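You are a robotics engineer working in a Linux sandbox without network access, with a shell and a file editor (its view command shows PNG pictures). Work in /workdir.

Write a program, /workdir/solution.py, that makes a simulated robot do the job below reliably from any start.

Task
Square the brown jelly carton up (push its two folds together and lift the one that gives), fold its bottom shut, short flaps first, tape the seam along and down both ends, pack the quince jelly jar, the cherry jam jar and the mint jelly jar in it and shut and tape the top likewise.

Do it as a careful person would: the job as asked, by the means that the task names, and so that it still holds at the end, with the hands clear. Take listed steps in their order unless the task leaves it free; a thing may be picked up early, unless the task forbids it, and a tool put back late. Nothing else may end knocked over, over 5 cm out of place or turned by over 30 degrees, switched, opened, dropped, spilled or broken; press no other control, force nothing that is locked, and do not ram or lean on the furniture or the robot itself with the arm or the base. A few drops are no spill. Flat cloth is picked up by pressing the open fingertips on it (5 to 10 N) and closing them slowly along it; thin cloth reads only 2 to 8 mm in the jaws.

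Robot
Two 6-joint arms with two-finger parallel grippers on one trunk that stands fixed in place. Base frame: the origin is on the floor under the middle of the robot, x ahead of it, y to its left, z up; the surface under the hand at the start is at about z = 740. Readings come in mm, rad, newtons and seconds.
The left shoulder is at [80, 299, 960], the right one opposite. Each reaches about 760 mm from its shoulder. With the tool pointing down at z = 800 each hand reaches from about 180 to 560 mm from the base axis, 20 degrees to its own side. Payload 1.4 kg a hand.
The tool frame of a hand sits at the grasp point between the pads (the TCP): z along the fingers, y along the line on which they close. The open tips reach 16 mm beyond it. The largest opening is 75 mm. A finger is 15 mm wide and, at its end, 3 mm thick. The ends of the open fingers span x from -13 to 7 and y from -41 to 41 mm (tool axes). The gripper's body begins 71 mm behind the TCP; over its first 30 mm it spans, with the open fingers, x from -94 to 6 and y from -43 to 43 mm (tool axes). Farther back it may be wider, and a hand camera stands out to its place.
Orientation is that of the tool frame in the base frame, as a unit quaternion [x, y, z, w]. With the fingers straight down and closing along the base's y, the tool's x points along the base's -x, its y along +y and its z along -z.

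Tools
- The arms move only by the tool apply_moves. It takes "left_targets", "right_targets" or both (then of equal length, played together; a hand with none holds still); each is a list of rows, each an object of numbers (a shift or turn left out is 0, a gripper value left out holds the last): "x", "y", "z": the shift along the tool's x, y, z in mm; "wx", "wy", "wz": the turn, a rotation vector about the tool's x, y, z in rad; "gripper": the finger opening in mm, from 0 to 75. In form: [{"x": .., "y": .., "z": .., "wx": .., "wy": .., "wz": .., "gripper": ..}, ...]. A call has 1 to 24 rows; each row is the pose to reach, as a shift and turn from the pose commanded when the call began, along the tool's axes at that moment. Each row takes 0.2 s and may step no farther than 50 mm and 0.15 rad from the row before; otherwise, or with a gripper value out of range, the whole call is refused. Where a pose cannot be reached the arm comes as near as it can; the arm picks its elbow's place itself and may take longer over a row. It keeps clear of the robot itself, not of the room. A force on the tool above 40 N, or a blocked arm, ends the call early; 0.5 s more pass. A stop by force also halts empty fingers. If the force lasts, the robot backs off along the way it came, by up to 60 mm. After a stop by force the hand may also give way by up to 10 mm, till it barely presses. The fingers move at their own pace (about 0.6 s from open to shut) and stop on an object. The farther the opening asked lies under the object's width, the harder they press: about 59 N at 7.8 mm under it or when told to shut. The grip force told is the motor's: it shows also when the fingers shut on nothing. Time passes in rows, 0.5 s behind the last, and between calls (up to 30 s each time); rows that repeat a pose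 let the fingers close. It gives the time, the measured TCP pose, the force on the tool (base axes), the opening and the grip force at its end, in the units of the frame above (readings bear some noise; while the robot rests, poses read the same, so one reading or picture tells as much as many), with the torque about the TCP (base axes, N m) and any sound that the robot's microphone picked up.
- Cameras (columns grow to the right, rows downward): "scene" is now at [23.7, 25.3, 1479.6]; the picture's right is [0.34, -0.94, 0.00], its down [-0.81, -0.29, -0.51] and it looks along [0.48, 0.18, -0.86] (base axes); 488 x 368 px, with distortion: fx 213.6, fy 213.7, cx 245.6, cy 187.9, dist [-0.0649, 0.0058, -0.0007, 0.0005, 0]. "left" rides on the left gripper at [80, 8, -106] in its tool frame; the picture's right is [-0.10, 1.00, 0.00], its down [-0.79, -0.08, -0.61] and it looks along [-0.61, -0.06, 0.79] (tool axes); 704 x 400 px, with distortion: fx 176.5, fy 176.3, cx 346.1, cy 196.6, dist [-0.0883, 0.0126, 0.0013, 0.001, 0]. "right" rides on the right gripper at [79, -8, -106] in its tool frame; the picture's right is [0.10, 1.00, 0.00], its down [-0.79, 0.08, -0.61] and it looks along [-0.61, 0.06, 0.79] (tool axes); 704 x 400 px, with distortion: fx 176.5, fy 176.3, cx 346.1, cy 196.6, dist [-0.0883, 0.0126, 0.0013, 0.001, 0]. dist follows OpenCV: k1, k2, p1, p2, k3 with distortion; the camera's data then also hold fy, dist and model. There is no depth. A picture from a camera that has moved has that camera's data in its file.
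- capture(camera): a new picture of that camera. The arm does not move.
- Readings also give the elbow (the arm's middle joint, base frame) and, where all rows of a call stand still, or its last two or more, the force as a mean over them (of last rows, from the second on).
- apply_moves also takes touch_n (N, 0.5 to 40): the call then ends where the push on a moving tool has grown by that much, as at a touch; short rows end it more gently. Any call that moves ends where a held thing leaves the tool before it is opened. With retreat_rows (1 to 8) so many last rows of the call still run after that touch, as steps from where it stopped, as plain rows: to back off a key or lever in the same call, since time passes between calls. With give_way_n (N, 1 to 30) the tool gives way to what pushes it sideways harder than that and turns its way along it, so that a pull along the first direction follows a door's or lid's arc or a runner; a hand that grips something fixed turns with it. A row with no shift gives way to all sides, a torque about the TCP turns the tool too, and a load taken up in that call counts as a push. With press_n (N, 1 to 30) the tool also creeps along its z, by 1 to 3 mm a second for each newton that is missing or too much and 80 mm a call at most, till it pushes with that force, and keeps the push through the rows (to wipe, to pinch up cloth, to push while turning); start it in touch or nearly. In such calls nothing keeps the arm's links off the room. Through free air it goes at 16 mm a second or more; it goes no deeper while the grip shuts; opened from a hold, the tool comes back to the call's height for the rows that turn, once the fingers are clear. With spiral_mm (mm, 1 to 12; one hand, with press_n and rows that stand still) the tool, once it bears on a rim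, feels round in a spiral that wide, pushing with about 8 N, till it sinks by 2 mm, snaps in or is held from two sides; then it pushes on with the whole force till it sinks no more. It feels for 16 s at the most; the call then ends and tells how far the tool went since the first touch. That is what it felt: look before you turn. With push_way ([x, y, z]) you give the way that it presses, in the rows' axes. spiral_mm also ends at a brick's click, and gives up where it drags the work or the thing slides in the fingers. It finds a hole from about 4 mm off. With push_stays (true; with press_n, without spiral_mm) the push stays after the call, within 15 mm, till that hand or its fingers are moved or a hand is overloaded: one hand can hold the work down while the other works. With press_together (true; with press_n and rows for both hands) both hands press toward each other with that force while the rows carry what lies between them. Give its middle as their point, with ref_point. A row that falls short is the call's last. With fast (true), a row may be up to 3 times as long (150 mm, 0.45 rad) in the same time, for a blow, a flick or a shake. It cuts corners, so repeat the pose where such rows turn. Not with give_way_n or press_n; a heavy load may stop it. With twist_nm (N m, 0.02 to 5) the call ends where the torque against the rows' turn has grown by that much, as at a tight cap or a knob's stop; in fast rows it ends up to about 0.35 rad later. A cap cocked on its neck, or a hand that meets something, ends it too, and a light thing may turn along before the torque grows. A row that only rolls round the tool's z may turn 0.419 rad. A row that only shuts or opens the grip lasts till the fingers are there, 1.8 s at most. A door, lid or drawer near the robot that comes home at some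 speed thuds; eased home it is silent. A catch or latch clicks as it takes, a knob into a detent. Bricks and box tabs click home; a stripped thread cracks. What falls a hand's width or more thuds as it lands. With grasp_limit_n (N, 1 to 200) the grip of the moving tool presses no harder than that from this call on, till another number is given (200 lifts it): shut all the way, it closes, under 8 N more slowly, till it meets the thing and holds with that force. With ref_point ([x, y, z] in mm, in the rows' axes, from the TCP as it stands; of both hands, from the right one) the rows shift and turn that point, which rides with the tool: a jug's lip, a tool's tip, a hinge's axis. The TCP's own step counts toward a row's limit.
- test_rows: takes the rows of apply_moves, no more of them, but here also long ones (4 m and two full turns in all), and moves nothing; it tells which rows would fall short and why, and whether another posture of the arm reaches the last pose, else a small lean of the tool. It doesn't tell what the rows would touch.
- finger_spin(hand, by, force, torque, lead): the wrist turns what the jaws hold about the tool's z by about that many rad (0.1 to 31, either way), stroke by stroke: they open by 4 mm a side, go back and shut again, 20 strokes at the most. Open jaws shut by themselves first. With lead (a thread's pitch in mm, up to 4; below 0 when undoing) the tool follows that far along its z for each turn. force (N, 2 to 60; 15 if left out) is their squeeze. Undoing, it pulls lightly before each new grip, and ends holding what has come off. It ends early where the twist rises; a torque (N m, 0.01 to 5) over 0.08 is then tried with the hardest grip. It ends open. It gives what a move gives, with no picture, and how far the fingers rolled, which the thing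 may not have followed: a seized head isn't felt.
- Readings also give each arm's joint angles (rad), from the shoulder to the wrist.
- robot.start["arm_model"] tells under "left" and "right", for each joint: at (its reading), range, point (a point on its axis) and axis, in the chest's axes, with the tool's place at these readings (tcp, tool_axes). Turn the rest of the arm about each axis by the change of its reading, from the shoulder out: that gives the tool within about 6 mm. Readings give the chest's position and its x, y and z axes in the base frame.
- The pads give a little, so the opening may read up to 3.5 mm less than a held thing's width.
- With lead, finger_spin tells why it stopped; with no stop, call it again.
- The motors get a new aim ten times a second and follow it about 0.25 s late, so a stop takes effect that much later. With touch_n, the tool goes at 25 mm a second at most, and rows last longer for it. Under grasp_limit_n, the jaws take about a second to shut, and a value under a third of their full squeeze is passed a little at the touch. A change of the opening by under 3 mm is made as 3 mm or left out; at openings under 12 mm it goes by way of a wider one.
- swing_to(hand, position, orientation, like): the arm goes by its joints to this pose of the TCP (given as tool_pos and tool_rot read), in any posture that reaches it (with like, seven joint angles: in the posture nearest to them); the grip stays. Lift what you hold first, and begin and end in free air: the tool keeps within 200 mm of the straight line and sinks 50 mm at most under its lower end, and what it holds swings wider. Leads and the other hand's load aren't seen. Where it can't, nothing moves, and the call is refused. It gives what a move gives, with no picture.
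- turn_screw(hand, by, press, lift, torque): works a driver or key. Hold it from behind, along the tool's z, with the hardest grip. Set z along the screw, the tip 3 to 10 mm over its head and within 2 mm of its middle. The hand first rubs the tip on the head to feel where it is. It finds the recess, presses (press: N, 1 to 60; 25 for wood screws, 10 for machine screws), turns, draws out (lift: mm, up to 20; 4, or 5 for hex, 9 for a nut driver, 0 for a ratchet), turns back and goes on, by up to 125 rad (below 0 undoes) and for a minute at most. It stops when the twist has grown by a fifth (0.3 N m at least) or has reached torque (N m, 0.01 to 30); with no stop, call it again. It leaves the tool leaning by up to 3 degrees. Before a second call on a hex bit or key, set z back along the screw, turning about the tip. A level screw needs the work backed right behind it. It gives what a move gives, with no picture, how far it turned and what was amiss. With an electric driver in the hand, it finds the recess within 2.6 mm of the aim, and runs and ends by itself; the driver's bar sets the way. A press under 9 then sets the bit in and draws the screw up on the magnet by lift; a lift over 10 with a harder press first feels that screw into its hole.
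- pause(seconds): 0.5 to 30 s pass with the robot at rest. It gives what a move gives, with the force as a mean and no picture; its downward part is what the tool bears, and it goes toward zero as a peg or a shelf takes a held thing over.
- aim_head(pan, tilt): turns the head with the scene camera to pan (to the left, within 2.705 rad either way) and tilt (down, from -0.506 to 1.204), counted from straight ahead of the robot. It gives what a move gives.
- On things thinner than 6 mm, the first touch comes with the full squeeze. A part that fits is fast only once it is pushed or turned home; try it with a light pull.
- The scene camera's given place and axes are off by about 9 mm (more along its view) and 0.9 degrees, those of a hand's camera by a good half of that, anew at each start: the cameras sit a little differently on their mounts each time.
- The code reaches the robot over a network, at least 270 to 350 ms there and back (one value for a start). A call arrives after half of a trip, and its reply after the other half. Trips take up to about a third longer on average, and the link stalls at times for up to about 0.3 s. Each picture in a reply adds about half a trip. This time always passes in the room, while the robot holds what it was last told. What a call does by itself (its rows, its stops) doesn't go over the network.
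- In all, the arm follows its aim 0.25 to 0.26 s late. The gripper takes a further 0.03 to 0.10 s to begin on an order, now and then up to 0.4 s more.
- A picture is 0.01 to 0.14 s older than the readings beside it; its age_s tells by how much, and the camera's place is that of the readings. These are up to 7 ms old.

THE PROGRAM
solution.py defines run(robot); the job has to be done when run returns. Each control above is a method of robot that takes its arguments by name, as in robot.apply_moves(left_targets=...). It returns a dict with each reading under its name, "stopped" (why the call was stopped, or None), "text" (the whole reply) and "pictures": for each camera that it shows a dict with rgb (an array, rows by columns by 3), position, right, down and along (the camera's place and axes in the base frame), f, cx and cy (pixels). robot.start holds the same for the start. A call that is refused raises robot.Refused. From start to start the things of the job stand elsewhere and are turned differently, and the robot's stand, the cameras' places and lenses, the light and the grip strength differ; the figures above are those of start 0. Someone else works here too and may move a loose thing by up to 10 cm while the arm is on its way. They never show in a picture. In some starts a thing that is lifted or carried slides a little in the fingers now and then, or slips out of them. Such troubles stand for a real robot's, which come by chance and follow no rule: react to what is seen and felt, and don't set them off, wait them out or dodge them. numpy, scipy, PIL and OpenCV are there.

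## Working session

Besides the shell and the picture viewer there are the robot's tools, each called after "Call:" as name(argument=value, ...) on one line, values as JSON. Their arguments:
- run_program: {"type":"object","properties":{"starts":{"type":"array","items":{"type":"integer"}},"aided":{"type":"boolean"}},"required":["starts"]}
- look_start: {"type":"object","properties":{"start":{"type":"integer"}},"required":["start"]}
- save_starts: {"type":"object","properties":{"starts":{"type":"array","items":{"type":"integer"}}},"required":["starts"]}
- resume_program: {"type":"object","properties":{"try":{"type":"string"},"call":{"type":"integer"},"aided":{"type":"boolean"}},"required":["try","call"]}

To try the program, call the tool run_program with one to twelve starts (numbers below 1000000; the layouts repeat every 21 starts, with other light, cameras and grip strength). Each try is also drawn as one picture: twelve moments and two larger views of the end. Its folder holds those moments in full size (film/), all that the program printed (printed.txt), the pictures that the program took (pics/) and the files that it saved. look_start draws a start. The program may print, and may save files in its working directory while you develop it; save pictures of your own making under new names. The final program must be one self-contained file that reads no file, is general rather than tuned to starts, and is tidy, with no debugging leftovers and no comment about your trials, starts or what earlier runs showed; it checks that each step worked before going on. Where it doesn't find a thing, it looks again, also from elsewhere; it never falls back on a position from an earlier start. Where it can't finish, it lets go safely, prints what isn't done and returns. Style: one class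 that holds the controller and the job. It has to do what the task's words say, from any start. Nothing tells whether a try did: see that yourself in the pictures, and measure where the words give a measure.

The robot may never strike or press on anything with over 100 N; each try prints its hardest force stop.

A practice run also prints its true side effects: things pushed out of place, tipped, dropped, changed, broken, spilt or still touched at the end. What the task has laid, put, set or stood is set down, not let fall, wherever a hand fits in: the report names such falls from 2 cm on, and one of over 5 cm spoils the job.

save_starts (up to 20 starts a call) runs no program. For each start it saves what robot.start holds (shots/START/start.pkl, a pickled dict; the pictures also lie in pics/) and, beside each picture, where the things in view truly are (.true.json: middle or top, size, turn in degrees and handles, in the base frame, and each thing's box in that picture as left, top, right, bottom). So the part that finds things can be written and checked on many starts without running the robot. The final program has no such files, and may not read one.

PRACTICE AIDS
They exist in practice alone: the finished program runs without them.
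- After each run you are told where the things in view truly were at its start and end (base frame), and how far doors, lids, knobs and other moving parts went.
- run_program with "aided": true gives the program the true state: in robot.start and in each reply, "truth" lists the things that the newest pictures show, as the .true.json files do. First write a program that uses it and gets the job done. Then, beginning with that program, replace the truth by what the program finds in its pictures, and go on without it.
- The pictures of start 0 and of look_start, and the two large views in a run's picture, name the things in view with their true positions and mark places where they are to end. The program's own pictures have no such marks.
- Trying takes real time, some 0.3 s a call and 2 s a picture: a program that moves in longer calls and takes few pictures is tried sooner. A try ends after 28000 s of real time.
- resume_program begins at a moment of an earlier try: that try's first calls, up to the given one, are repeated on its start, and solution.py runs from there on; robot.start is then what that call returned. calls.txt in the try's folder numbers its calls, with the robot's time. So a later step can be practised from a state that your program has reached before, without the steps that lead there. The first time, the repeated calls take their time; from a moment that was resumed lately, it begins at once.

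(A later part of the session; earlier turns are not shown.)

```bash
cd /workdir; wc -l src/*.py; cat src/e_steps.py
```

```text
   286 src/a_geometry.py
   439 src/b_vision.py
   100 src/c_ways.py
   533 src/d_job.py
   698 src/e_steps.py
  2056 total

    # ------------------------------------------------------------ jars

    def grasp(self, hand, at, slope, height, skip=None):
        """The best way to grip a jar standing there with the fingers leaning so, and the room that it leaves."""
        outward, turns = bearing(at - FOOT[hand]), np.arange(-100, 101, 20)
        ways = [Way(level(at, height), leaning(heading(outward + by), slope), 75) for by in turns]
        rooms = self.room(hand, [[way, backed(way, 35), *run_up(way)] for way in ways], skip)
        k = np.argmax(np.minimum(rooms, 22) - np.abs(turns) / 10)
        return ways[k], rooms[k]

    def packing_grasp(self, name, at):
        """The hand, the way and the room for gripping a jar by its lid, as the carton is narrow."""
        options = [(hand, *self.grasp(hand, at, -SLOTS[name][2], JAR_TOP - 4, name)) for hand in HANDS]
        return max(options, key=lambda option: option[2])

    def take_jar(self, hand, name, way):
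        """Picks a jar up, after looking at it again from just short of the grip if the hand doesn't hide it."""
        at, upright = self.jars[name], way.R[2, 2] < -0.95
        self.travel(hand, run_up(way)[0])
        if upright:
            self.follow(hand, run_up(way)[1], step=15)
        for view in map(self.look, (hand, 'scene') if way.R[2, 2] < -0.8 else ('scene',)):
            near = [jar for jar in find_jars(view, at, 130) if ball_distance(self.things(name), jar.at) > 0]
            shifts = [jar.at - at for jar in near if norm(jar.at - at) < 25]
            if shifts and view.name == hand:
                at = at + (shifts[0] if way.R[2, 2] < -0.9 else (shifts[0] @ way.R[:, 1]) * way.R[:, 1])
            if shifts:
                break
        else:
            if upright or in_sight(view, at) or not self.tries and any(jar.score > 0.8 for jar in near):
                raise RuntimeError('the jar is not where it was')
        self.pick(hand, way._replace(p=level(at, way.p[2])), 35, 52, jar_balls(at), JAR_WEIGHT, at - 38 * UP)

    def put_jar(self, hand, name, way):
        del self.jars[name]
        try:
            self.put(hand, way)
        finally:
            self.jars[name] = level(way.p, JAR_TOP)
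        self.park()

    def free_spots(self, name, costs):
        """The cells of the map where a jar has room, the cheapest first."""
        taken = ball_distance(self.things(name), GRID + 30 * UP) < 62
        taken |= (panel_distance(self.panels(), GRID + 30 * UP) < 60) | (self.free < 50)
        costs = np.where(taken, np.inf, costs + 150 * self.hidden + 0.1 * norm(GRID - self.jars[name]))[::2, ::2]
        return GRID[::2, ::2].reshape(-1, 3)[np.argsort(costs, None)[:np.isfinite(costs).sum()]]

    def shift_jar(self, name, costs):
        """Carries a jar to the cheapest free cell of the map that a hand can take it to."""
        grips = [(hand, slope, TABLE + 45 + slope / 5) for slope in (0, 20, 35, 48, 58) for hand in HANDS]
        grips = [(grip, way) for grip in grips
                 for way, room in [self.grasp(grip[0], self.jars[name], *grip[1:], name)] if room > 8]
        for spot, ((hand, slope, height), way) in product(self.free_spots(name, costs), grips):
            if abs(norm((spot - FOOT[hand])[:2]) - 330 - 4.5 * slope) < 150 and SIDE[hand] * spot[1] > -200:
                end, room = self.grasp(hand, spot, slope, height, name)
                if room > 12 and (self.on_map(REACH, spot) > 470 or self.packing_grasp(name, spot)[2] > 20):
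                    self.take_jar(hand, name, way)
                    return self.put_jar(hand, name, end)
        raise RuntimeError('there is nowhere to put a jar')

    def right_jar(self, name, jar):
        """Stands a fallen jar up; if no hand can, first lays it down elsewhere with its lid toward the robot."""
        self.jars[name], across, plans = level(jar.at, JAR_TOP), cross(UP, jar.axis), []
        self.park()
        grips = [Way(jar.at + 12 * jar.axis, frame(lean(-jar.axis, slope), way_round * across), 75)
                 for slope in range(-48, 57, 8) for way_round in (1, -1)]
        spots = self.free_spots(name, AWKWARD + 0.3 * norm(GRID - jar.at))[:200:25]
        for hand in HANDS:
            reached = [grip for grip in grips if self.room(hand, [[grip, *run_up(grip)]], name) > 0]
            for grip, spot, yaw, rise in product(reached, spots, range(0, 360, 30), (0, 90)):
                R = turn(UP, yaw - bearing(jar.axis)) @ turn(across, -rise)
                end = Way(level(spot, TABLE + 26 + rise / 10) + R @ (grip.p - jar.at), R @ grip.R, 75)
                cost = norm(spot - jar.at) / 20 + (0 if rise else 100 + abs(wrap(yaw - bearing(FOOT[hand] - spot))))
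                plans.append((hand, cost, [grip, end, *run_up(grip), *run_up(end)]))
        hand, (grip, end, *_) = self.best(plans, name)
        self.travel(hand, run_up(grip)[0])
        self.pick(hand, grip, 35, 52, np.c_[jar.at + vec([-14], [14]) * jar.axis, [34, 34]], JAR_WEIGHT, jar.at)
        self.put_jar(hand, name, end)

    def in_the_way(self, points):
        """How deep points lie in the space that hands and carton sweep."""
        x, y, _ = np.moveaxis(points - self.site, -1, 0)
        return np.maximum(np.minimum(155 - np.abs(x - 420), 470 - np.abs(y - 10)),
                          np.minimum(220 - np.abs(x - 420), 190 - np.abs(y)))

    def clear_jars(self):
        """Takes the jars out of the way of the work, the lying carton's way to its place included."""
        states = [self.carton]
        if self.stance == 'lying' and self.carton[WALL_ANGLE] < SQUARE:
            while self.carton[WALL_ANGLE] < AJAR and self.next_slide(states[-1]).any():
                states += list(states[-1] + np.linspace(0.25, 1, 4)[:, None] * self.next_slide(states[-1]))
            states.append(sheared(states[-1], 150))

        def depth(points):
            swept = np.min([panel_distance(carton_panels(self.stance, state), points + 30 * UP) for state in states], 0)
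            kept = ball_distance(self.gun_room, points + 45 * UP)
            return np.max([self.in_the_way(points), 55 - swept, 58 - kept], 0)

        for _ in range(3 * len(SLOTS)):
            names = [name for name, at in self.jars.items() if depth(level(at, TABLE)) > 0]
            if not names:
                return
            costs = np.interp(depth(GRID), [-45, -12, -8, 500], [0, 70, 1e4, 1.05e4]) + AWKWARD
            self.shift_jar(min(names, key=lambda name: self.on_map(REACH, self.jars[name])), costs)
        raise RuntimeError('the jars stay in the way')

    def pack(self, name):
        """Stands a jar in the carton; one that is far off is first brought nearer."""
        along, across, slope = SLOTS[name]
        self.park()
        self.locate()
        if self.tries and self.count_as_packed(name, map(self.look, ('scene', *HANDS))):
            return
        self.drag(345, 0, 180, 40)
        self.find_jars()
        for _ in range(3):
            hand, way, room = self.packing_grasp(name, self.jars[name])
            if room > 10:
                break
            self.shift_jar(name, AWKWARD + 1e3 * (panel_distance(self.panels(), GRID) < 130))
        else:
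            raise RuntimeError('a jar is out of reach')
        middle, d, i = self.carton_frame()

        def inside(place, z, slope, grip=None):
            return Way(level(middle + place * d + across * i, z), leaning(-d, -slope), grip)

        self.take_jar(hand, name, way)
        origin = self.jars.pop(name)
        try:
            self.travel(hand, inside(10, 1003, -18))
            self.confirm()
            first = min(along, 62) if not 0 < along < 60 else 15
            self.follow(hand, inside(15, 940, -5), inside(first, 900, slope), step=25)
            self.settle(hand)
            self.follow(hand, inside(first, 828, slope), inside(along, 828, slope), step=18)
            self.release(hand, inside(along, 814 if along > 0 else 811, slope, 61))
            self.follow(hand, inside(along, 880, slope), inside(10, 960, -12), inside(10, 1000, -18), step=30)
            if not self.count_as_packed(name, [self.look(hand)]) and not self.count_as_packed(name, self.views([middle])):
                raise RuntimeError('a jar does not stand in the carton')
        except RuntimeError:
            self.jars[name] = origin
            raise

    def place_in_carton(self, point):
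        """A point's place along and across the upright carton, or None if it lies outside."""
        middle, d, i = self.carton_frame()
        place = vec(d, i) @ (point - middle)
        return place if self.stance == 'upright' and (np.abs(place) < (HALF_LENGTH, HALF_WIDTH)).all() else None

    def count_as_packed(self, name, views):
        """Whether a view shows a jar in the carton besides those already packed."""
        for view in views:
            for jar in find_jars(view, self.carton, 130):
                place = self.place_in_carton(jar.at)
                if place is not None and all(norm(place - other) > 32 for other in self.packed.values()):
                    self.packed[name] = place
                    self.jars.pop(name, None)
                    return True
        return False

    # ------------------------------------------------------------ squaring up

    def next_slide(self, state):
        """The next change that takes the flat carton toward its place: first shifts, then turns."""
        miss = np.r_[self.site[:2] + (420, -22) - sheared(state, FLAT)[:2], wrap(-90 - state[2]), np.zeros(9)]
        if norm(miss[:2]) < 18 and abs(miss[2]) < 5:
            return 0 * miss
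        miss[2] = np.clip(miss[2], -70, 70) if norm(miss[:2]) < 70 else 0
        return miss

    def slide(self):
        """Slides the flat carton to its place under the fingertips: one hand shifts it, both hands turn it."""
        for _ in range(7):
            self.take_stock()
            change = self.next_slide(self.carton)
            if not change.any():
                return
            states = sheared(self.carton, FLAT) + np.linspace(0, 1, 7)[:, None] * change
            above = 45 + 150 * sin(self.carton[WALL_ANGLE])

            def stroke(place, R, opening, force):
                ways = [fingertip(level(state, TABLE + 9) + turn(UP, state[2]) @ place, R, opening, -force * UP)
                        for state in states]
                return [backed(ways[0], above), *ways, backed(ways[-1], above)]

            if change[2]:
                place = vec(135 * sin(states[3, 2]), 105 * cos(states[3, 2]), 0)
                choices = [[(hand, 2 * slope, stroke(SIDE[hand] * place, leaning(EX, slope), 0, 7)) for slope in (11, 22, 33)]
                           for hand in HANDS]
            else:
                choices = [[(hand, abs(place) / 20 + slope / 5, stroke(place * EX, leaning(heading(toward), slope), 75, 12))
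                            for hand, place, toward, slope in product(HANDS, (-100, 0, 100), range(0, 360, 30), (0, 15, 30))]]
            paths = {hand: ways[1:-1] for hand, ways in map(self.best, choices)}
            first = {hand: ways[0] for hand, ways in paths.items()}
            self.approach(raised(first, above))
            self.move(raised(first, 12), step=15)
            self.move(raised(first, 0), first, step=4)
            self.expect('lying', self.carton + change)
            self.move(*[{hand: dragging(*ways[k:k + 2]) for hand, ways in paths.items()} for k in range(6)], step=12)
            last = {hand: ways[-1] for hand, ways in paths.items()}
            self.move(last, raised(last, 0), raised(last, above))
        raise RuntimeError('the flat carton does not slide to its place')

    def best(self, plans, skip='carton'):
        """Of plans, each a hand, a cost and ways, the cheapest that leaves enough room."""
        rated = []
        for hand in {plan[0] for plan in plans}:
            own = [plan for plan in plans if plan[0] == hand]
            rooms = self.room(hand, [ways for _, _, ways in own], skip)
            rated += [(min(room, 40) - cost, hand, ways) for room, (_, cost, ways) in zip(rooms, own) if room > 0]
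        if not rated:
            raise RuntimeError('no hand reaches there')
        return max(rated, key=lambda plan: plan[0])[1:]

    def approach(self, ways):
        """Brings the hands to their first ways, and looks whether the carton is still there."""
        for hand, way in ways.items():
            self.travel(hand, way)
        self.confirm()

    def lower_folds(self):
        """The edges of the wall that the carton lies on, the direction from left to right, and the side for the cameras."""
        u = heading(self.carton[2])
        middle = carton_middle('lying', sheared(self.carton, 0)) - 75 * u
        return middle - 110 * u, middle + 110 * u, u, cross(u, UP)

    def pop_open(self):
        """Pushes the two folds together, lifts the one that gives, and holds the walls square."""
        (left, right, u, camera), start = self.lower_folds(), self.carton[WALL_ANGLE]
        stop, right, rise = level(left - 8 * u, TABLE + TIP_CORNER), right - 6 * u, 0

        def folds(angle, push=0, radius=151, out=2.5, gap=0):
            tip = hinged(right, -u, angle - 90, radius + gap, out - 3.5)[0] + rise * UP
            return {'left': fingertip(stop, edgewise(u, 50, camera), 0, push * u - 3 * UP),
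                    'right': fingertip(tip, edgewise(-u, 50, camera), 0, -push * u)}

        # The right fingertip has to meet its fold within 2 mm in height, so it first feels for the table.
        touch = folds(start, gap=30)
        touch['right'] = touch['right']._replace(p=level(touch['right'].p, touch['left'].p[2]), force=-3 * UP)
        self.approach(raised(touch, 45))
        self.move(raised(touch, 10), raised(touch, 0), touch, touch, step=7)
        rise = self.felt('right')[2] - stop[2] + (self.tries + 1) % 3 - 1
        height = folds(start)['right'].p[2]
        self.move(folds(start, gap=30))
        for gap in (22, 15, *range(9, -25, -3)):
            self.move(folds(start, gap=gap))
            lag = self.felt('right', NONE) - level(self.goal['right'].p, height)
            if lag @ u > 5:
                break
            rise -= 0.6 * lag[2]
        stop, right = self.felt('left'), right + (gap + lag @ u) * u
        self.move(*[folds(start, push) for push in range(2, 6)], step=4)
        self.move(*[folds(*row) for row in POP if start < 8 or row[0] > start + 5 and row[1] < 10], step=15)
        share, _, state = self.fit(self.look('scene'), 'lying', sheared(self.carton, 90))
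        if share < 0.55 or state[WALL_ANGLE] < 70:
            self.move(*[folds(angle, 0, 145, 8) for angle in (65, 40, 20)], folds(10, gap=25), step=15)
            raise RuntimeError('the carton stays flat')
        self.guesses.append(('lying', sheared(state, 30)))
        self.expect('lying', state)
< truncated lines 270-426 >
...on the long flap on its side: its push is corrected by how far the fingertip lags."""
        middle, d, i = self.carton_frame()
        inward = SIDE[hand] * i
        hinge = middle + LONG_HINGE * UP - HALF_WIDTH * inward + (50 if self.packed else 35) * d
        return SimpleNamespace(hand=hand, hinge=hinge, inward=inward, toward=heading(-65 * SIDE[hand]), push=0, pull=0,
                               start=max(self.carton[9 + SIDE[hand]] - 8, 0))

    def on_flap(self, flap, angle, out=0, force=None):
        flap.tip, flap.along, flap.outward = hinged(flap.hinge, flap.inward, angle, 55, out)
        if force is None:
            force = NONE if out else flap.pull * flap.along - (7.7 * min(angle / 21, 1) + flap.push) * flap.outward
        return fingertip(flap.tip, leaning(flap.toward, np.interp(angle, [0, 90], [70, 52])), 0, force)

    def fold_long(self, flaps, beside=lambda angle: {}):
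        """Folds long flaps level; beside gives the way of a hand that meanwhile holds something down."""
        self.move({flap.hand: self.on_flap(flap, flap.start, 8) for flap in flaps})
        for angle in (0, 8, 16, 26, 38, 50, 62, 74, 85):
            ways = {flap.hand: self.on_flap(flap, max(angle, flap.start), 4 * (angle < flap.start)) for flap in flaps}
            self.move(ways | beside(angle))
            for flap in flaps:
                lag = flap.tip - self.felt(flap.hand)
                flap.push = np.clip(flap.push - 0.18 * lag @ flap.outward, -3, 5)
                flap.pull = np.clip(flap.pull + 0.18 * lag @ flap.along, -1.2, 1.2)
        self.move({flap.hand: self.on_flap(flap, 90, force=-9 * UP) for flap in flaps})

    def fold_in_turn(self, left, right):
        """Folds the long flaps one by one, as the near short flap has to be held down on the jars."""
        middle, d, i = self.carton_frame()

        def near(angle, force=0, out=0, sideways=0):
            tip, _, outward = hinged(middle + SHORT_HINGE * UP + HALF_LENGTH * d - 30 * i, -d, angle, 34, out)
            return fingertip(tip, leaning(-d, np.interp(angle, [55, 90], [35, 15])), 0, sideways * i - force * outward)

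        def brace(angle):
            return 4 * min(1, angle / 16) * cos(angle)

        def holding(angle):
            slope, force = (np.interp(angle, [50, 74], ends) for ends in ((33, 52), (20, 9)))
            return fingertip(tip, leaning(right.toward, slope), 0, -force * UP - brace(angle) * (angle < 55) * i)

        self.approach({'left': near(55, 0, 70), 'right': self.on_flap(right, 0, 50)})
        self.follow('left', near(55, 0, 10), near(62, 2), near(75, 6), near(90, 10), near(98, 20), step=12)
        self.fold_long([right], lambda angle: {'left': near(98, 20, 0, brace(angle))})
        tip, outside = self.felt('right'), self.on_flap(left, 0, 50)
        self.follow('left', near(98), near(90, 0, 115), backed(outside, 70), outside)
        self.follow('right', fingertip(tip, leaning(right.toward, 44), 0, -11 * UP), holding(0))
        self.fold_long([left], lambda angle: {'right': holding(angle)})

    def fold_long_flaps(self):
        """Folds both long flaps. The left hand then spreads its fingers over the two, and the right one is free."""
        left, right = map(self.long_flap, HANDS)
        if self.packed and right.start < 15:
            self.fold_in_turn(left, right)
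        else:
            self.approach({flap.hand: self.on_flap(flap, flap.start, 40) for flap in (left, right)})
            self.fold_long([left, right])
        tip = self.felt('left')

        def spread(opening, roll, force, shared=0, slope=50):
            R = turn(left.toward, roll) @ leaning(left.toward, slope)
            way = fingertip(tip - opening / 2 * R[:, 1], R, opening, -force * UP)
            return way._replace(point=TIP + opening / 2 * (1 - shared) * EY)

        self.follow('left', *[spread(opening, -15, 9) for opening in (0, 12, 24, 36, 48, 56, 56)], spread(56, -6, 9),
                    spread(56, 0, 9), spread(56, 0, 12, 0.7))
        at = self.felt('right')
        self.follow('right', *[fingertip(at - out * right.inward + up * UP, leaning(right.toward, 52))
                               for out, up in ((0, 0), (20, 25), (130, 100))])
        self.follow('left', spread(56, 0, 13, 1, 40), spread(56, 0, 18, 1, 28))
        self.estimate[CARTON[UPPER_FLAPS]] = 90
        if self.read_flaps((0, 2), 30, 100).min() < 62:
            raise RuntimeError('a long flap springs back')
        self.estimate[CARTON[UPPER_FLAPS]] = 90

    # ------------------------------------------------------------ taping

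    def carrying_room(self, start, end):
        return self.room('right', [ways for _, _, ways in gun_carries(start, end)], 'all').max()

    def fetch_gun(self):
        """Draws a gun that lies too far off to be gripped nearer, with a fingertip on its handle."""
        for _ in range(3):
            self.find_gun()
            if self.carrying_room(self.gun, self.gun) > 10:
                return
            tip, plans = self.gun[0] + self.gun[1] @ (HANDLE - 25 * EX) + 15 * UP, []
            out = heading(bearing(tip - FOOT['right']))
            for slope, camera in product((55, 62, 70), (1, -1)):
                start, end = (fingertip(tip - pull * out, edgewise(out, slope, camera * cross(UP, out)), 0, -10 * UP)
                              for pull in (0, 110))
                plans.append(('right', slope / 2, [backed(start, 45), start, end, backed(end, 45)]))
            above, start, end, off = self.best(plans, 'gun')[1]
            self.travel('right', above)
            self.follow('right', backed(start, 0), start, dragging(start, end), end, backed(end, 0), off, step=10)
        raise RuntimeError('the tape gun does not come nearer')

    def choose_gun_stand(self):
        """Finds a pose for the gun, out of the way of the work, from which it can be taken with the grip for taping."""
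        self.fetch_gun()
        spots = GRID[::2, ::2][((self.free > 55) & (norm((GRID - FOOT['right'])[..., :2]) < 600))[::2, ::2]]
        poses = [(level(spot, GUN_HEIGHT), lying_axes(yaw)) for spot in spots for yaw in range(-60, 121, 15)]
        balls = np.array([gun_balls(*pose)[:, :3] for pose in poses])
        costs = np.maximum(self.in_the_way(balls).max(1), 0) + np.maximum(35 - self.on_map(self.table, balls), 0).mean(1)
        costs += 20 * self.on_map(self.hidden, balls).mean(1) + [0.1 * norm(at - self.gun[0]) for at, _ in poses]
        cheap = np.argsort(costs)[:1500]
        grips = [on_gun(*poses[k], TAPING_GRIP) for k in cheap]
        rooms = self.room('right', [[grip, *run_up(grip)] for grip in grips], 'all')
        cheap = cheap[np.argsort(costs[cheap] - np.minimum(rooms, 25) + 1e3 * (rooms < 5))][:np.sum(rooms >= 5)]
        for k in cheap[:100]:
            if self.carrying_room(self.gun, poses[k]) > 10:
                grip, carry = on_gun(*poses[k], TAPING_GRIP), self.best(gun_carries(self.gun, poses[k]), 'all')[1]
                joints = [self.solve('right', way.p, way.R)[0] for way in (grip, *run_up(grip), *carry)]
                hands = [np.column_stack(self.balls('right', q, grip.grip)) for q in joints]
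                self.gun_stand, self.gun_room = poses[k], np.concatenate([gun_balls(*poses[k]), *hands])
                return
        raise RuntimeError('there is no place for the tape gun')

    def take_gun(self, grip):
        """Looks at the gun again from above the grip, and picks it up."""
        self.travel('right', run_up(on_gun(*self.gun, grip))[0])
        handle = self.gun[0] + self.gun[1] @ HANDLE
        for camera in ('right', 'scene'):
            guns = [gun for gun in find_gun(self.look(camera), handle, 90) if gun.axes[2, 2] * self.gun[1][2, 2] > 0]
            if guns and norm(guns[0].at - self.gun[0]) < 25:
                break
        else:
            raise RuntimeError('the tape gun is not where it was')
        self.gun = at, axes = guns[0].at, guns[0].axes
        self.pick('right', on_gun(at, axes, grip), 200, 22, gun_balls(at, axes), GUN_WEIGHT, at + axes @ GUN_BALANCE)

    def carry_gun(self, at, axes):
        for _ in range(3):
            self.find_gun()
            if norm(at - self.gun[0]) < 25 and angle_between(axes, self.gun[1]) < 0.2:
                return
            start, end = self.best(gun_carries(self.gun, (at, axes)), 'gun')[1][:2]
            self.take_gun(start._replace(p=(start.p - self.gun[0]) @ self.gun[1], R=self.gun[1].T @ start.R))
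            self.put_gun(end, (at, axes))
        raise RuntimeError('the tape gun does not stay where it is laid')

    def return_gun(self):
        """Lays the gun where it was; a little nearer and turned, if the hand doesn't reach that far otherwise."""
        if self.gun_home:
            at, axes = self.gun_home
            poses = [(at - nearer * heading(bearing(at - FOOT['right'])), turn(UP, by) @ axes)
                     for nearer in (0, 15, 30) for by in (0, -10, 10, -19, 19)]
            self.carry_gun(*max(poses, key=lambda pose: min(self.carrying_room(self.gun, pose), 15)))

    def put_gun(self, way, pose):
        self.gun = None
        try:
            self.put('right', way)
        finally:
            self.gun = pose
        self.park('right')

    def seal(self, x):
        """Shuts the long flaps and tapes them."""
        self.take_stock()
        self.carry_gun(*self.gun_stand)
        if self.tries:
            self.read_flaps((0, 2), 0, 90)
        self.drag(x, 10, 150, 14 if self.carton[8] < 20 else 30)
        try:
            self.fold_long_flaps()
            self.tape()
        except RuntimeError:
            self.estimate[CARTON[[8, 10]]] = np.minimum(self.carton[[8, 10]], 45)
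            raise
        self.check_tape()

    def tape(self):
        """Takes the gun and tapes up the far end, along the seam and down the near end."""
        middle, d, i = self.carton_frame()
        top, drift = middle + 52 * UP, np.zeros(3)
        lever = (ROLLER - TAPING_GRIP.p) @ TAPING_GRIP.R

        def roll(along, up, tilt, ahead=0, down=0):
            axes = rolling_axes(d, tilt)
            way = on_gun(top + along * d + up * UP + drift - axes @ ROLLER, axes, TAPING_GRIP)
            return way._replace(grip=None, force=ahead * d - down * UP, point=lever)

        def run(rows, steer=False):
            for group in [[row] for row in rows] if steer else [rows]:
                self.follow('right', *[roll(*row) for row in group], step=5, swing=0.06)
                if steer:
                    lag = top + group[0][0] * d + group[0][1] * UP - self.felt('right', lever)
                    drift[:] += 0.6 * np.clip(lag - (lag @ d) * d * bool(group[0][3]), -10, 10)

        def beside(up, force=NONE):
            return fingertip(top + (2.5 + up) * UP - 52 * i + 20 * d, leaning(heading(-105), 45), 0, force)

        self.take_gun(TAPING_GRIP)
        origin, self.gun = self.gun, None
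        try:
            self.travel('right', roll(-180, -45, -4))
            top += (3 - 1.4 * self.gun_shift()[2]) * i
            self.follow('right', roll(-158, -LEG, -8), step=12)
            run(TO_WALL, True)
            run(FIRST_END)
            held = self.goal['left']
            self.follow('left', backed(held, 0), backed(held, 25), beside(25), beside(2), beside(0, -18 * UP), step=12)
            run(SEAM)
            run(OVER_EDGE, True)
            self.follow('left', beside(0, 3 * d - 19 * UP))
            self.snapped = False
            run(LAST_END)
            for tilt in (34, 28, 22):
                if tilt > 30 or not self.snapped:
                    run([(125, -LEG, tilt, -5, 0)])
            run([(150, -LEG, 30), (170, 12 - LEG, 30)])
            self.follow('left', beside(0), beside(30))
            self.park('left')
        except RuntimeError:
            self.gun = origin
            raise
        self.put_gun(on_gun(*origin, TAPING_GRIP), origin)

    def gun_shift(self):
        """How the gun sits in the fingers; the roller is off by more than the hub, being farther from them."""
        view = self.look('right')
        p, R = true_chain('right', self.errors('right'), view.q, view.loads)[:2]
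        axes = R @ TAPING_GRIP.R.T
        shift = hub_shift(view, p - axes @ TAPING_GRIP.p, axes)
        if norm(shift) > 9:
            raise RuntimeError('the tape gun has slid in the fingers')
        return shift

    def check_tape(self):
        """Looks whether the tape lies along the seam and down both ends."""
        self.locate()
        middle, d, i = self.carton_frame()
        top = middle + 53 * UP
        shares = [taped(self.look('scene'), top, d, i, (-100, 100))]
        for hand in HANDS:
            edge = top + 113 * SIDE[hand] * d
            for way in self.viewpoints(hand, edge - 25 * UP, 1, -SIDE[hand] * d, 55):
                self.travel(hand, way)
                shares.append(taped(self.look(hand), edge, -UP, i, (10, 32)))
            self.park()
        if np.any(np.array(shares) < 0.7):
            raise RuntimeError('the tape does not hold')

    # ------------------------------------------------------------ the whole job

    def steps(self):
        return [('find the carton', self.find_flat_carton), ('calibrate', self.calibrate),
                ('find the jars and the tape gun', self.survey), ('find a place for the tape gun', self.choose_gun_stand),
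                ('make room', self.slide), ('lay the tape gun ready', lambda: self.carry_gun(*self.gun_stand)),
                ('calibrate there', self.calibrate),
                ('square the carton up', self.square_up), ('turn it bottom up', self.stand_up),
                ("fold the bottom's short flaps", self.fold_short_flaps), ('shut and tape the bottom', self.seal, 437),
                ('turn the carton upright', self.turn_upright),
                *[(f'pack the {name} jar', self.pack, name) for name in SLOTS],
                ("fold the top's short flaps", self.fold_short_flaps), ('shut and tape the top', self.seal, 450),
                ('put the tape gun back', self.return_gun),
                ('take the hands clear', self.park)]

    def attempt(self, step, *arguments):
        """Tries a step a few times, and tells what went wrong last if it never works."""
        for self.tries in range(TRIES):
            trouble = failure(step, *arguments)
            if not trouble or all(failure(self.withdraw) for _ in range(TRIES)):
                break
        return trouble

    def work(self):
        """Does the steps in their order; after one that fails for good, only those that tidy up."""
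        undone, steps = [], self.steps()
        for words, *step in steps:
            if undone and (words, *step) not in steps[-2:]:
                undone.append(words)
            elif trouble := self.attempt(*step):
                undone.append(f'{words} ({trouble})')
        if undone:
            print('Not done:', '; '.join(undone))


def run(robot):
    CartonPacker(robot).work()
```

```bash
cd /workdir; sed -n 268,428p src/e_steps.py
```

```text
            tip = right + 150 * along + (3 / sin(angle / 2) - 12 / np.tan(np.radians(angle / 2)) + out) * unit(along + u)
            return fingertip(tip, edgewise(-u, min(62, 90 - angle / 2), camera), 24, -down * along - over * outward)

        def stop(back, up, slope=58):
            return fingertip(left - back * u + up * UP, edgewise(u, slope, camera))

        self.take_stock()
        if self.carton[WALL_ANGLE] > SQUARE:
            return
        popped = self.carton[WALL_ANGLE] < AJAR
        if popped:
            self.slide()
            self.pop_open()
        (left, right, u, camera), start = self.lower_folds(), self.carton[WALL_ANGLE]
        if popped:
            self.move(*[{'left': stop(2, 0), 'right': fork(start, 3, 3, out)} for out in (12, 6, 0, 0)])
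        else:
            self.approach({'left': stop(25, 35), 'right': fork(start, out=55)})
            self.move({'left': stop(14, 0), 'right': fork(start, out=20)}, {'left': stop(4, 0), 'right': fork(start)}, step=10)
        self.follow('right', *[fork(a, np.interp(a, [35, 70], [1, 4]), np.interp(a, [35, 80], [1, 3]))
                               for a in np.arange(106, start, -8)[::-1]])
        self.follow('left', stop(105, 25), stop(200, 70, 35))
        self.follow('right', *[fork(a, np.interp(a, [114, 140], [3.5, 2.5]), np.interp(a, [114, 140], [3.5, 6]))
                               for a in np.linspace(114, 142, 6)], step=15)
        self.wait(4 + 4 * self.tries)
        self.follow('right', *[fork(a, 2, (a - 90) / 20) for a in (130, 120, 110, 100, 90)], fork(88), fork(86, out=50))
        self.guesses += [('lying', sheared(self.carton, angle)) for angle in (60, 75)]
        self.expect('lying', sheared(self.carton, 86))
        self.park()
        self.locate()
        if self.carton[WALL_ANGLE] < SQUARE:
            raise RuntimeError('the carton springs back')

    # ------------------------------------------------------------ turning and moving the carton

    def tip_over(self, inward, reach, grip, roll, start, top, end):
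        """Takes the carton between the open hands and turns its top away from the robot by a quarter."""
        def hold(at, share=0, gap=0, force=8, line=-EY):
            angle = roll + 90 * share
            tilt = min(18, np.degrees(np.arcsin(min(1, 0.225 / abs(cos(angle))))))
            return clamp(at, line, reach + gap, angle, tilt + gap / 3, grip, force)

        self.approach(hold(start + 15 * UP, 0, 28, 0, inward))
        self.move(*[hold(start, 0, gap, force, inward) for gap, force in ((22, 0), (0, 0), (0, 8))], step=10)
        above = vec(start[0], end[1], top)
        self.move(hold(start + 10 * UP, line=inward), hold(above),
                  *[hold(above + share * (level(end, top) - above), share) for share in np.linspace(0, 1, 16)[1:]],
                  hold(end + 15 * UP, 1), step=15)
        self.move(hold(end - 2 * UP, 1), step=4)
        self.move(hold(end, 1, 0, 0), hold(end, 1, 8, 0), hold(end, 0.85, 26, 0), step=10)

    def stand_up(self):
        """Stands the square carton on its top flaps, bottom up."""
        self.take_stock()
        if self.stance == 'lying':
            middle, d, _ = self.carton_frame()
            end = self.site + vec(390, 0, 866)
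            self.tip_over(d, 114, 60, -55, middle, 905, end)
            self.expect('stilted', np.r_[end[:2], 90, 90, np.zeros(8)])
            self.park()
            self.locate()
        if self.stance != 'stilted':
            raise RuntimeError('the carton has not turned')

    def drag(self, x, y, yaw, tolerance=14):
        """Pinches a long flap's edge and draws the standing carton to a place."""
        def pinch(state, side, place, slope, way_round):
            inward, angle = -side * heading(state[2] + 90), state[9 - side]
            hinge = carton_middle(self.stance, state) + LONG_HINGE * UP - HALF_WIDTH * inward + place * heading(state[2])
            return Way(hinged(hinge, inward, angle, FLAP - 23, -3.5)[0],
                       turn(cross(UP, inward), angle) @ leaning(way_round * heading(state[2]), slope), 45)

        for _ in range(4):
            self.park()
            self.locate()
            change = np.r_[self.site[:2] + (x, y) - self.carton[:2], yaw - self.carton[2], np.zeros(9)]
            if norm(change[:2]) < tolerance and abs(change[2]) < tolerance / 2.8:
                return
            plans = []
            for hand, *grip in product(HANDS, (1, -1), (-60, 0, 60), (-15, 0, 15, 30), (1, -1)):
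                ways = [pinch(state, *grip) for state in self.carton + np.linspace(0, 1, 7)[:, None] * change]
                plans.append((hand, abs(grip[1]) / 20, [backed(ways[0], 0, 62), *ways, backed(ways[-1], 0, 62)]))
            hand, ways = self.best(plans)
            self.approach({hand: ways[0]})
            self.follow(hand, ways[1])
            self.follow(hand, *[ways[1]._replace(grip=0)] * 2, grasp_limit_n=30)
            self.expect(self.stance, self.carton + change)
            self.follow(hand, *[backed(way, 3)._replace(grip=0) for way in ways[1:-1]], ways[-2]._replace(grip=0),
                        step=18, swing=0.08)
            self.follow(hand, ways[-2], ways[-2], ways[-1], grasp_limit_n=200)
        raise RuntimeError('the carton does not follow to its place')

    def turn_upright(self):
        """Turns the carton in two quarter turns onto its taped bottom."""
        self.take_stock()
        if self.stance == 'stilted':
            if abs(self.carton[2] - 180) > 6:
                middle = carton_middle(self.stance, self.carton)
                self.approach(clamp(middle + 20 * UP, -EY, 150, 0, 27, 75))
                self.move(*[clamp(middle, -EY, reach, 0, 27, 75, force)
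                            for reach, force in ((132, 0), (82, 0), (82, 3), (82, 3), (82, 0), (110, 0))], step=10)
                self.expect('stilted', np.r_[self.carton[:2], 180, self.carton[3:]])
                self.locate()
            middle, _, i = self.carton_frame()
            end = self.site + vec(420, 0, 853)
            self.tip_over(i, 80, 40, -50, middle, 925, end)
            self.expect('on end', np.r_[end[:2], -90, 90, np.zeros(4), np.full(4, 90)])
            self.locate()
        if self.stance == 'on end':
            middle, d, i = self.carton_frame()
            end = self.site + vec(345, 0, 806)
            self.tip_over(d, 80, 40, -42, middle - 14 * i, 885, end)
            self.expect('upright', np.r_[end[:2], 180, 90, np.full(4, 90), np.zeros(4)])
            self.park()
            self.locate()
        if self.stance != 'upright':
            raise RuntimeError('the carton has not turned')

    # ------------------------------------------------------------ flaps

    def read_flaps(self, flaps, least, most):
        view = self.look('scene')
        for flap in flaps:
            self.estimate[CARTON[8 + flap]] = flap_angle(view, self.stance, self.carton, flap, least, most)
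        return self.carton[8:][list(flaps)]

    def fold_short_flaps(self):
        self.drag(395, 0, 90)
        middle, d, _ = self.carton_frame()

        def push(left, left_force, right, right_force, out=0):
            ways = {}
            for hand, angle, force in (('left', left, left_force), ('right', right, right_force)):
                inward = -SIDE[hand] * d
                tip, _, outward = hinged(middle + SHORT_HINGE * UP - HALF_LENGTH * inward, inward, angle, 55, out)
                slope = np.interp(angle, [0, 90, 98, 150], [60, 45, 35, 20])
                ways[hand] = fingertip(tip, leaning(inward, slope), 20, -force * outward)
            return ways

        start, crease = self.carton[[9, 11]], CREASE[self.stance]
        self.approach(push(start[0], 0, start[1], 0, 45))
        self.move(push(start[0], 0, start[1], 0, 15), *[push(*row) for row in FOLD + crease if row[0] >= start.min()])
        self.wait(5 + 3 * self.tries)
        self.move(*[push(*row) for row in crease[::-1]], *[push(a, 0, a, 0) for a in (80, 60, 45)], push(45, 0, 45, 0, 40))
        self.estimate[CARTON[[9, 11]]] = 90 if self.stance == 'stilted' else 62, 90
        self.park()
        self.locate()
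        if (self.read_flaps((1, 3), 0, 110) < (76 if self.stance == 'stilted' else 45, 76)).any():
            raise RuntimeError('a short flap springs back')

    def long_flap(self, hand):
        """A hand's work on the long flap on its side: its push is corrected by how far the fingertip lags."""
        middle, d, i = self.carton_frame()
        inward = SIDE[hand] * i
        hinge = middle + LONG_HINGE * UP - HALF_WIDTH * inward + (50 if self.packed else 35) * d
        return SimpleNamespace(hand=hand, hinge=hinge, inward=inward, toward=heading(-65 * SIDE[hand]), push=0, pull=0,
                               start=max(self.carton[9 + SIDE[hand]] - 8, 0))

    def on_flap(self, flap, angle, out=0, force=None):
        flap.tip, flap.along, flap.outward = hinged(flap.hinge, flap.inward, angle, 55, out)
        if force is None:
```

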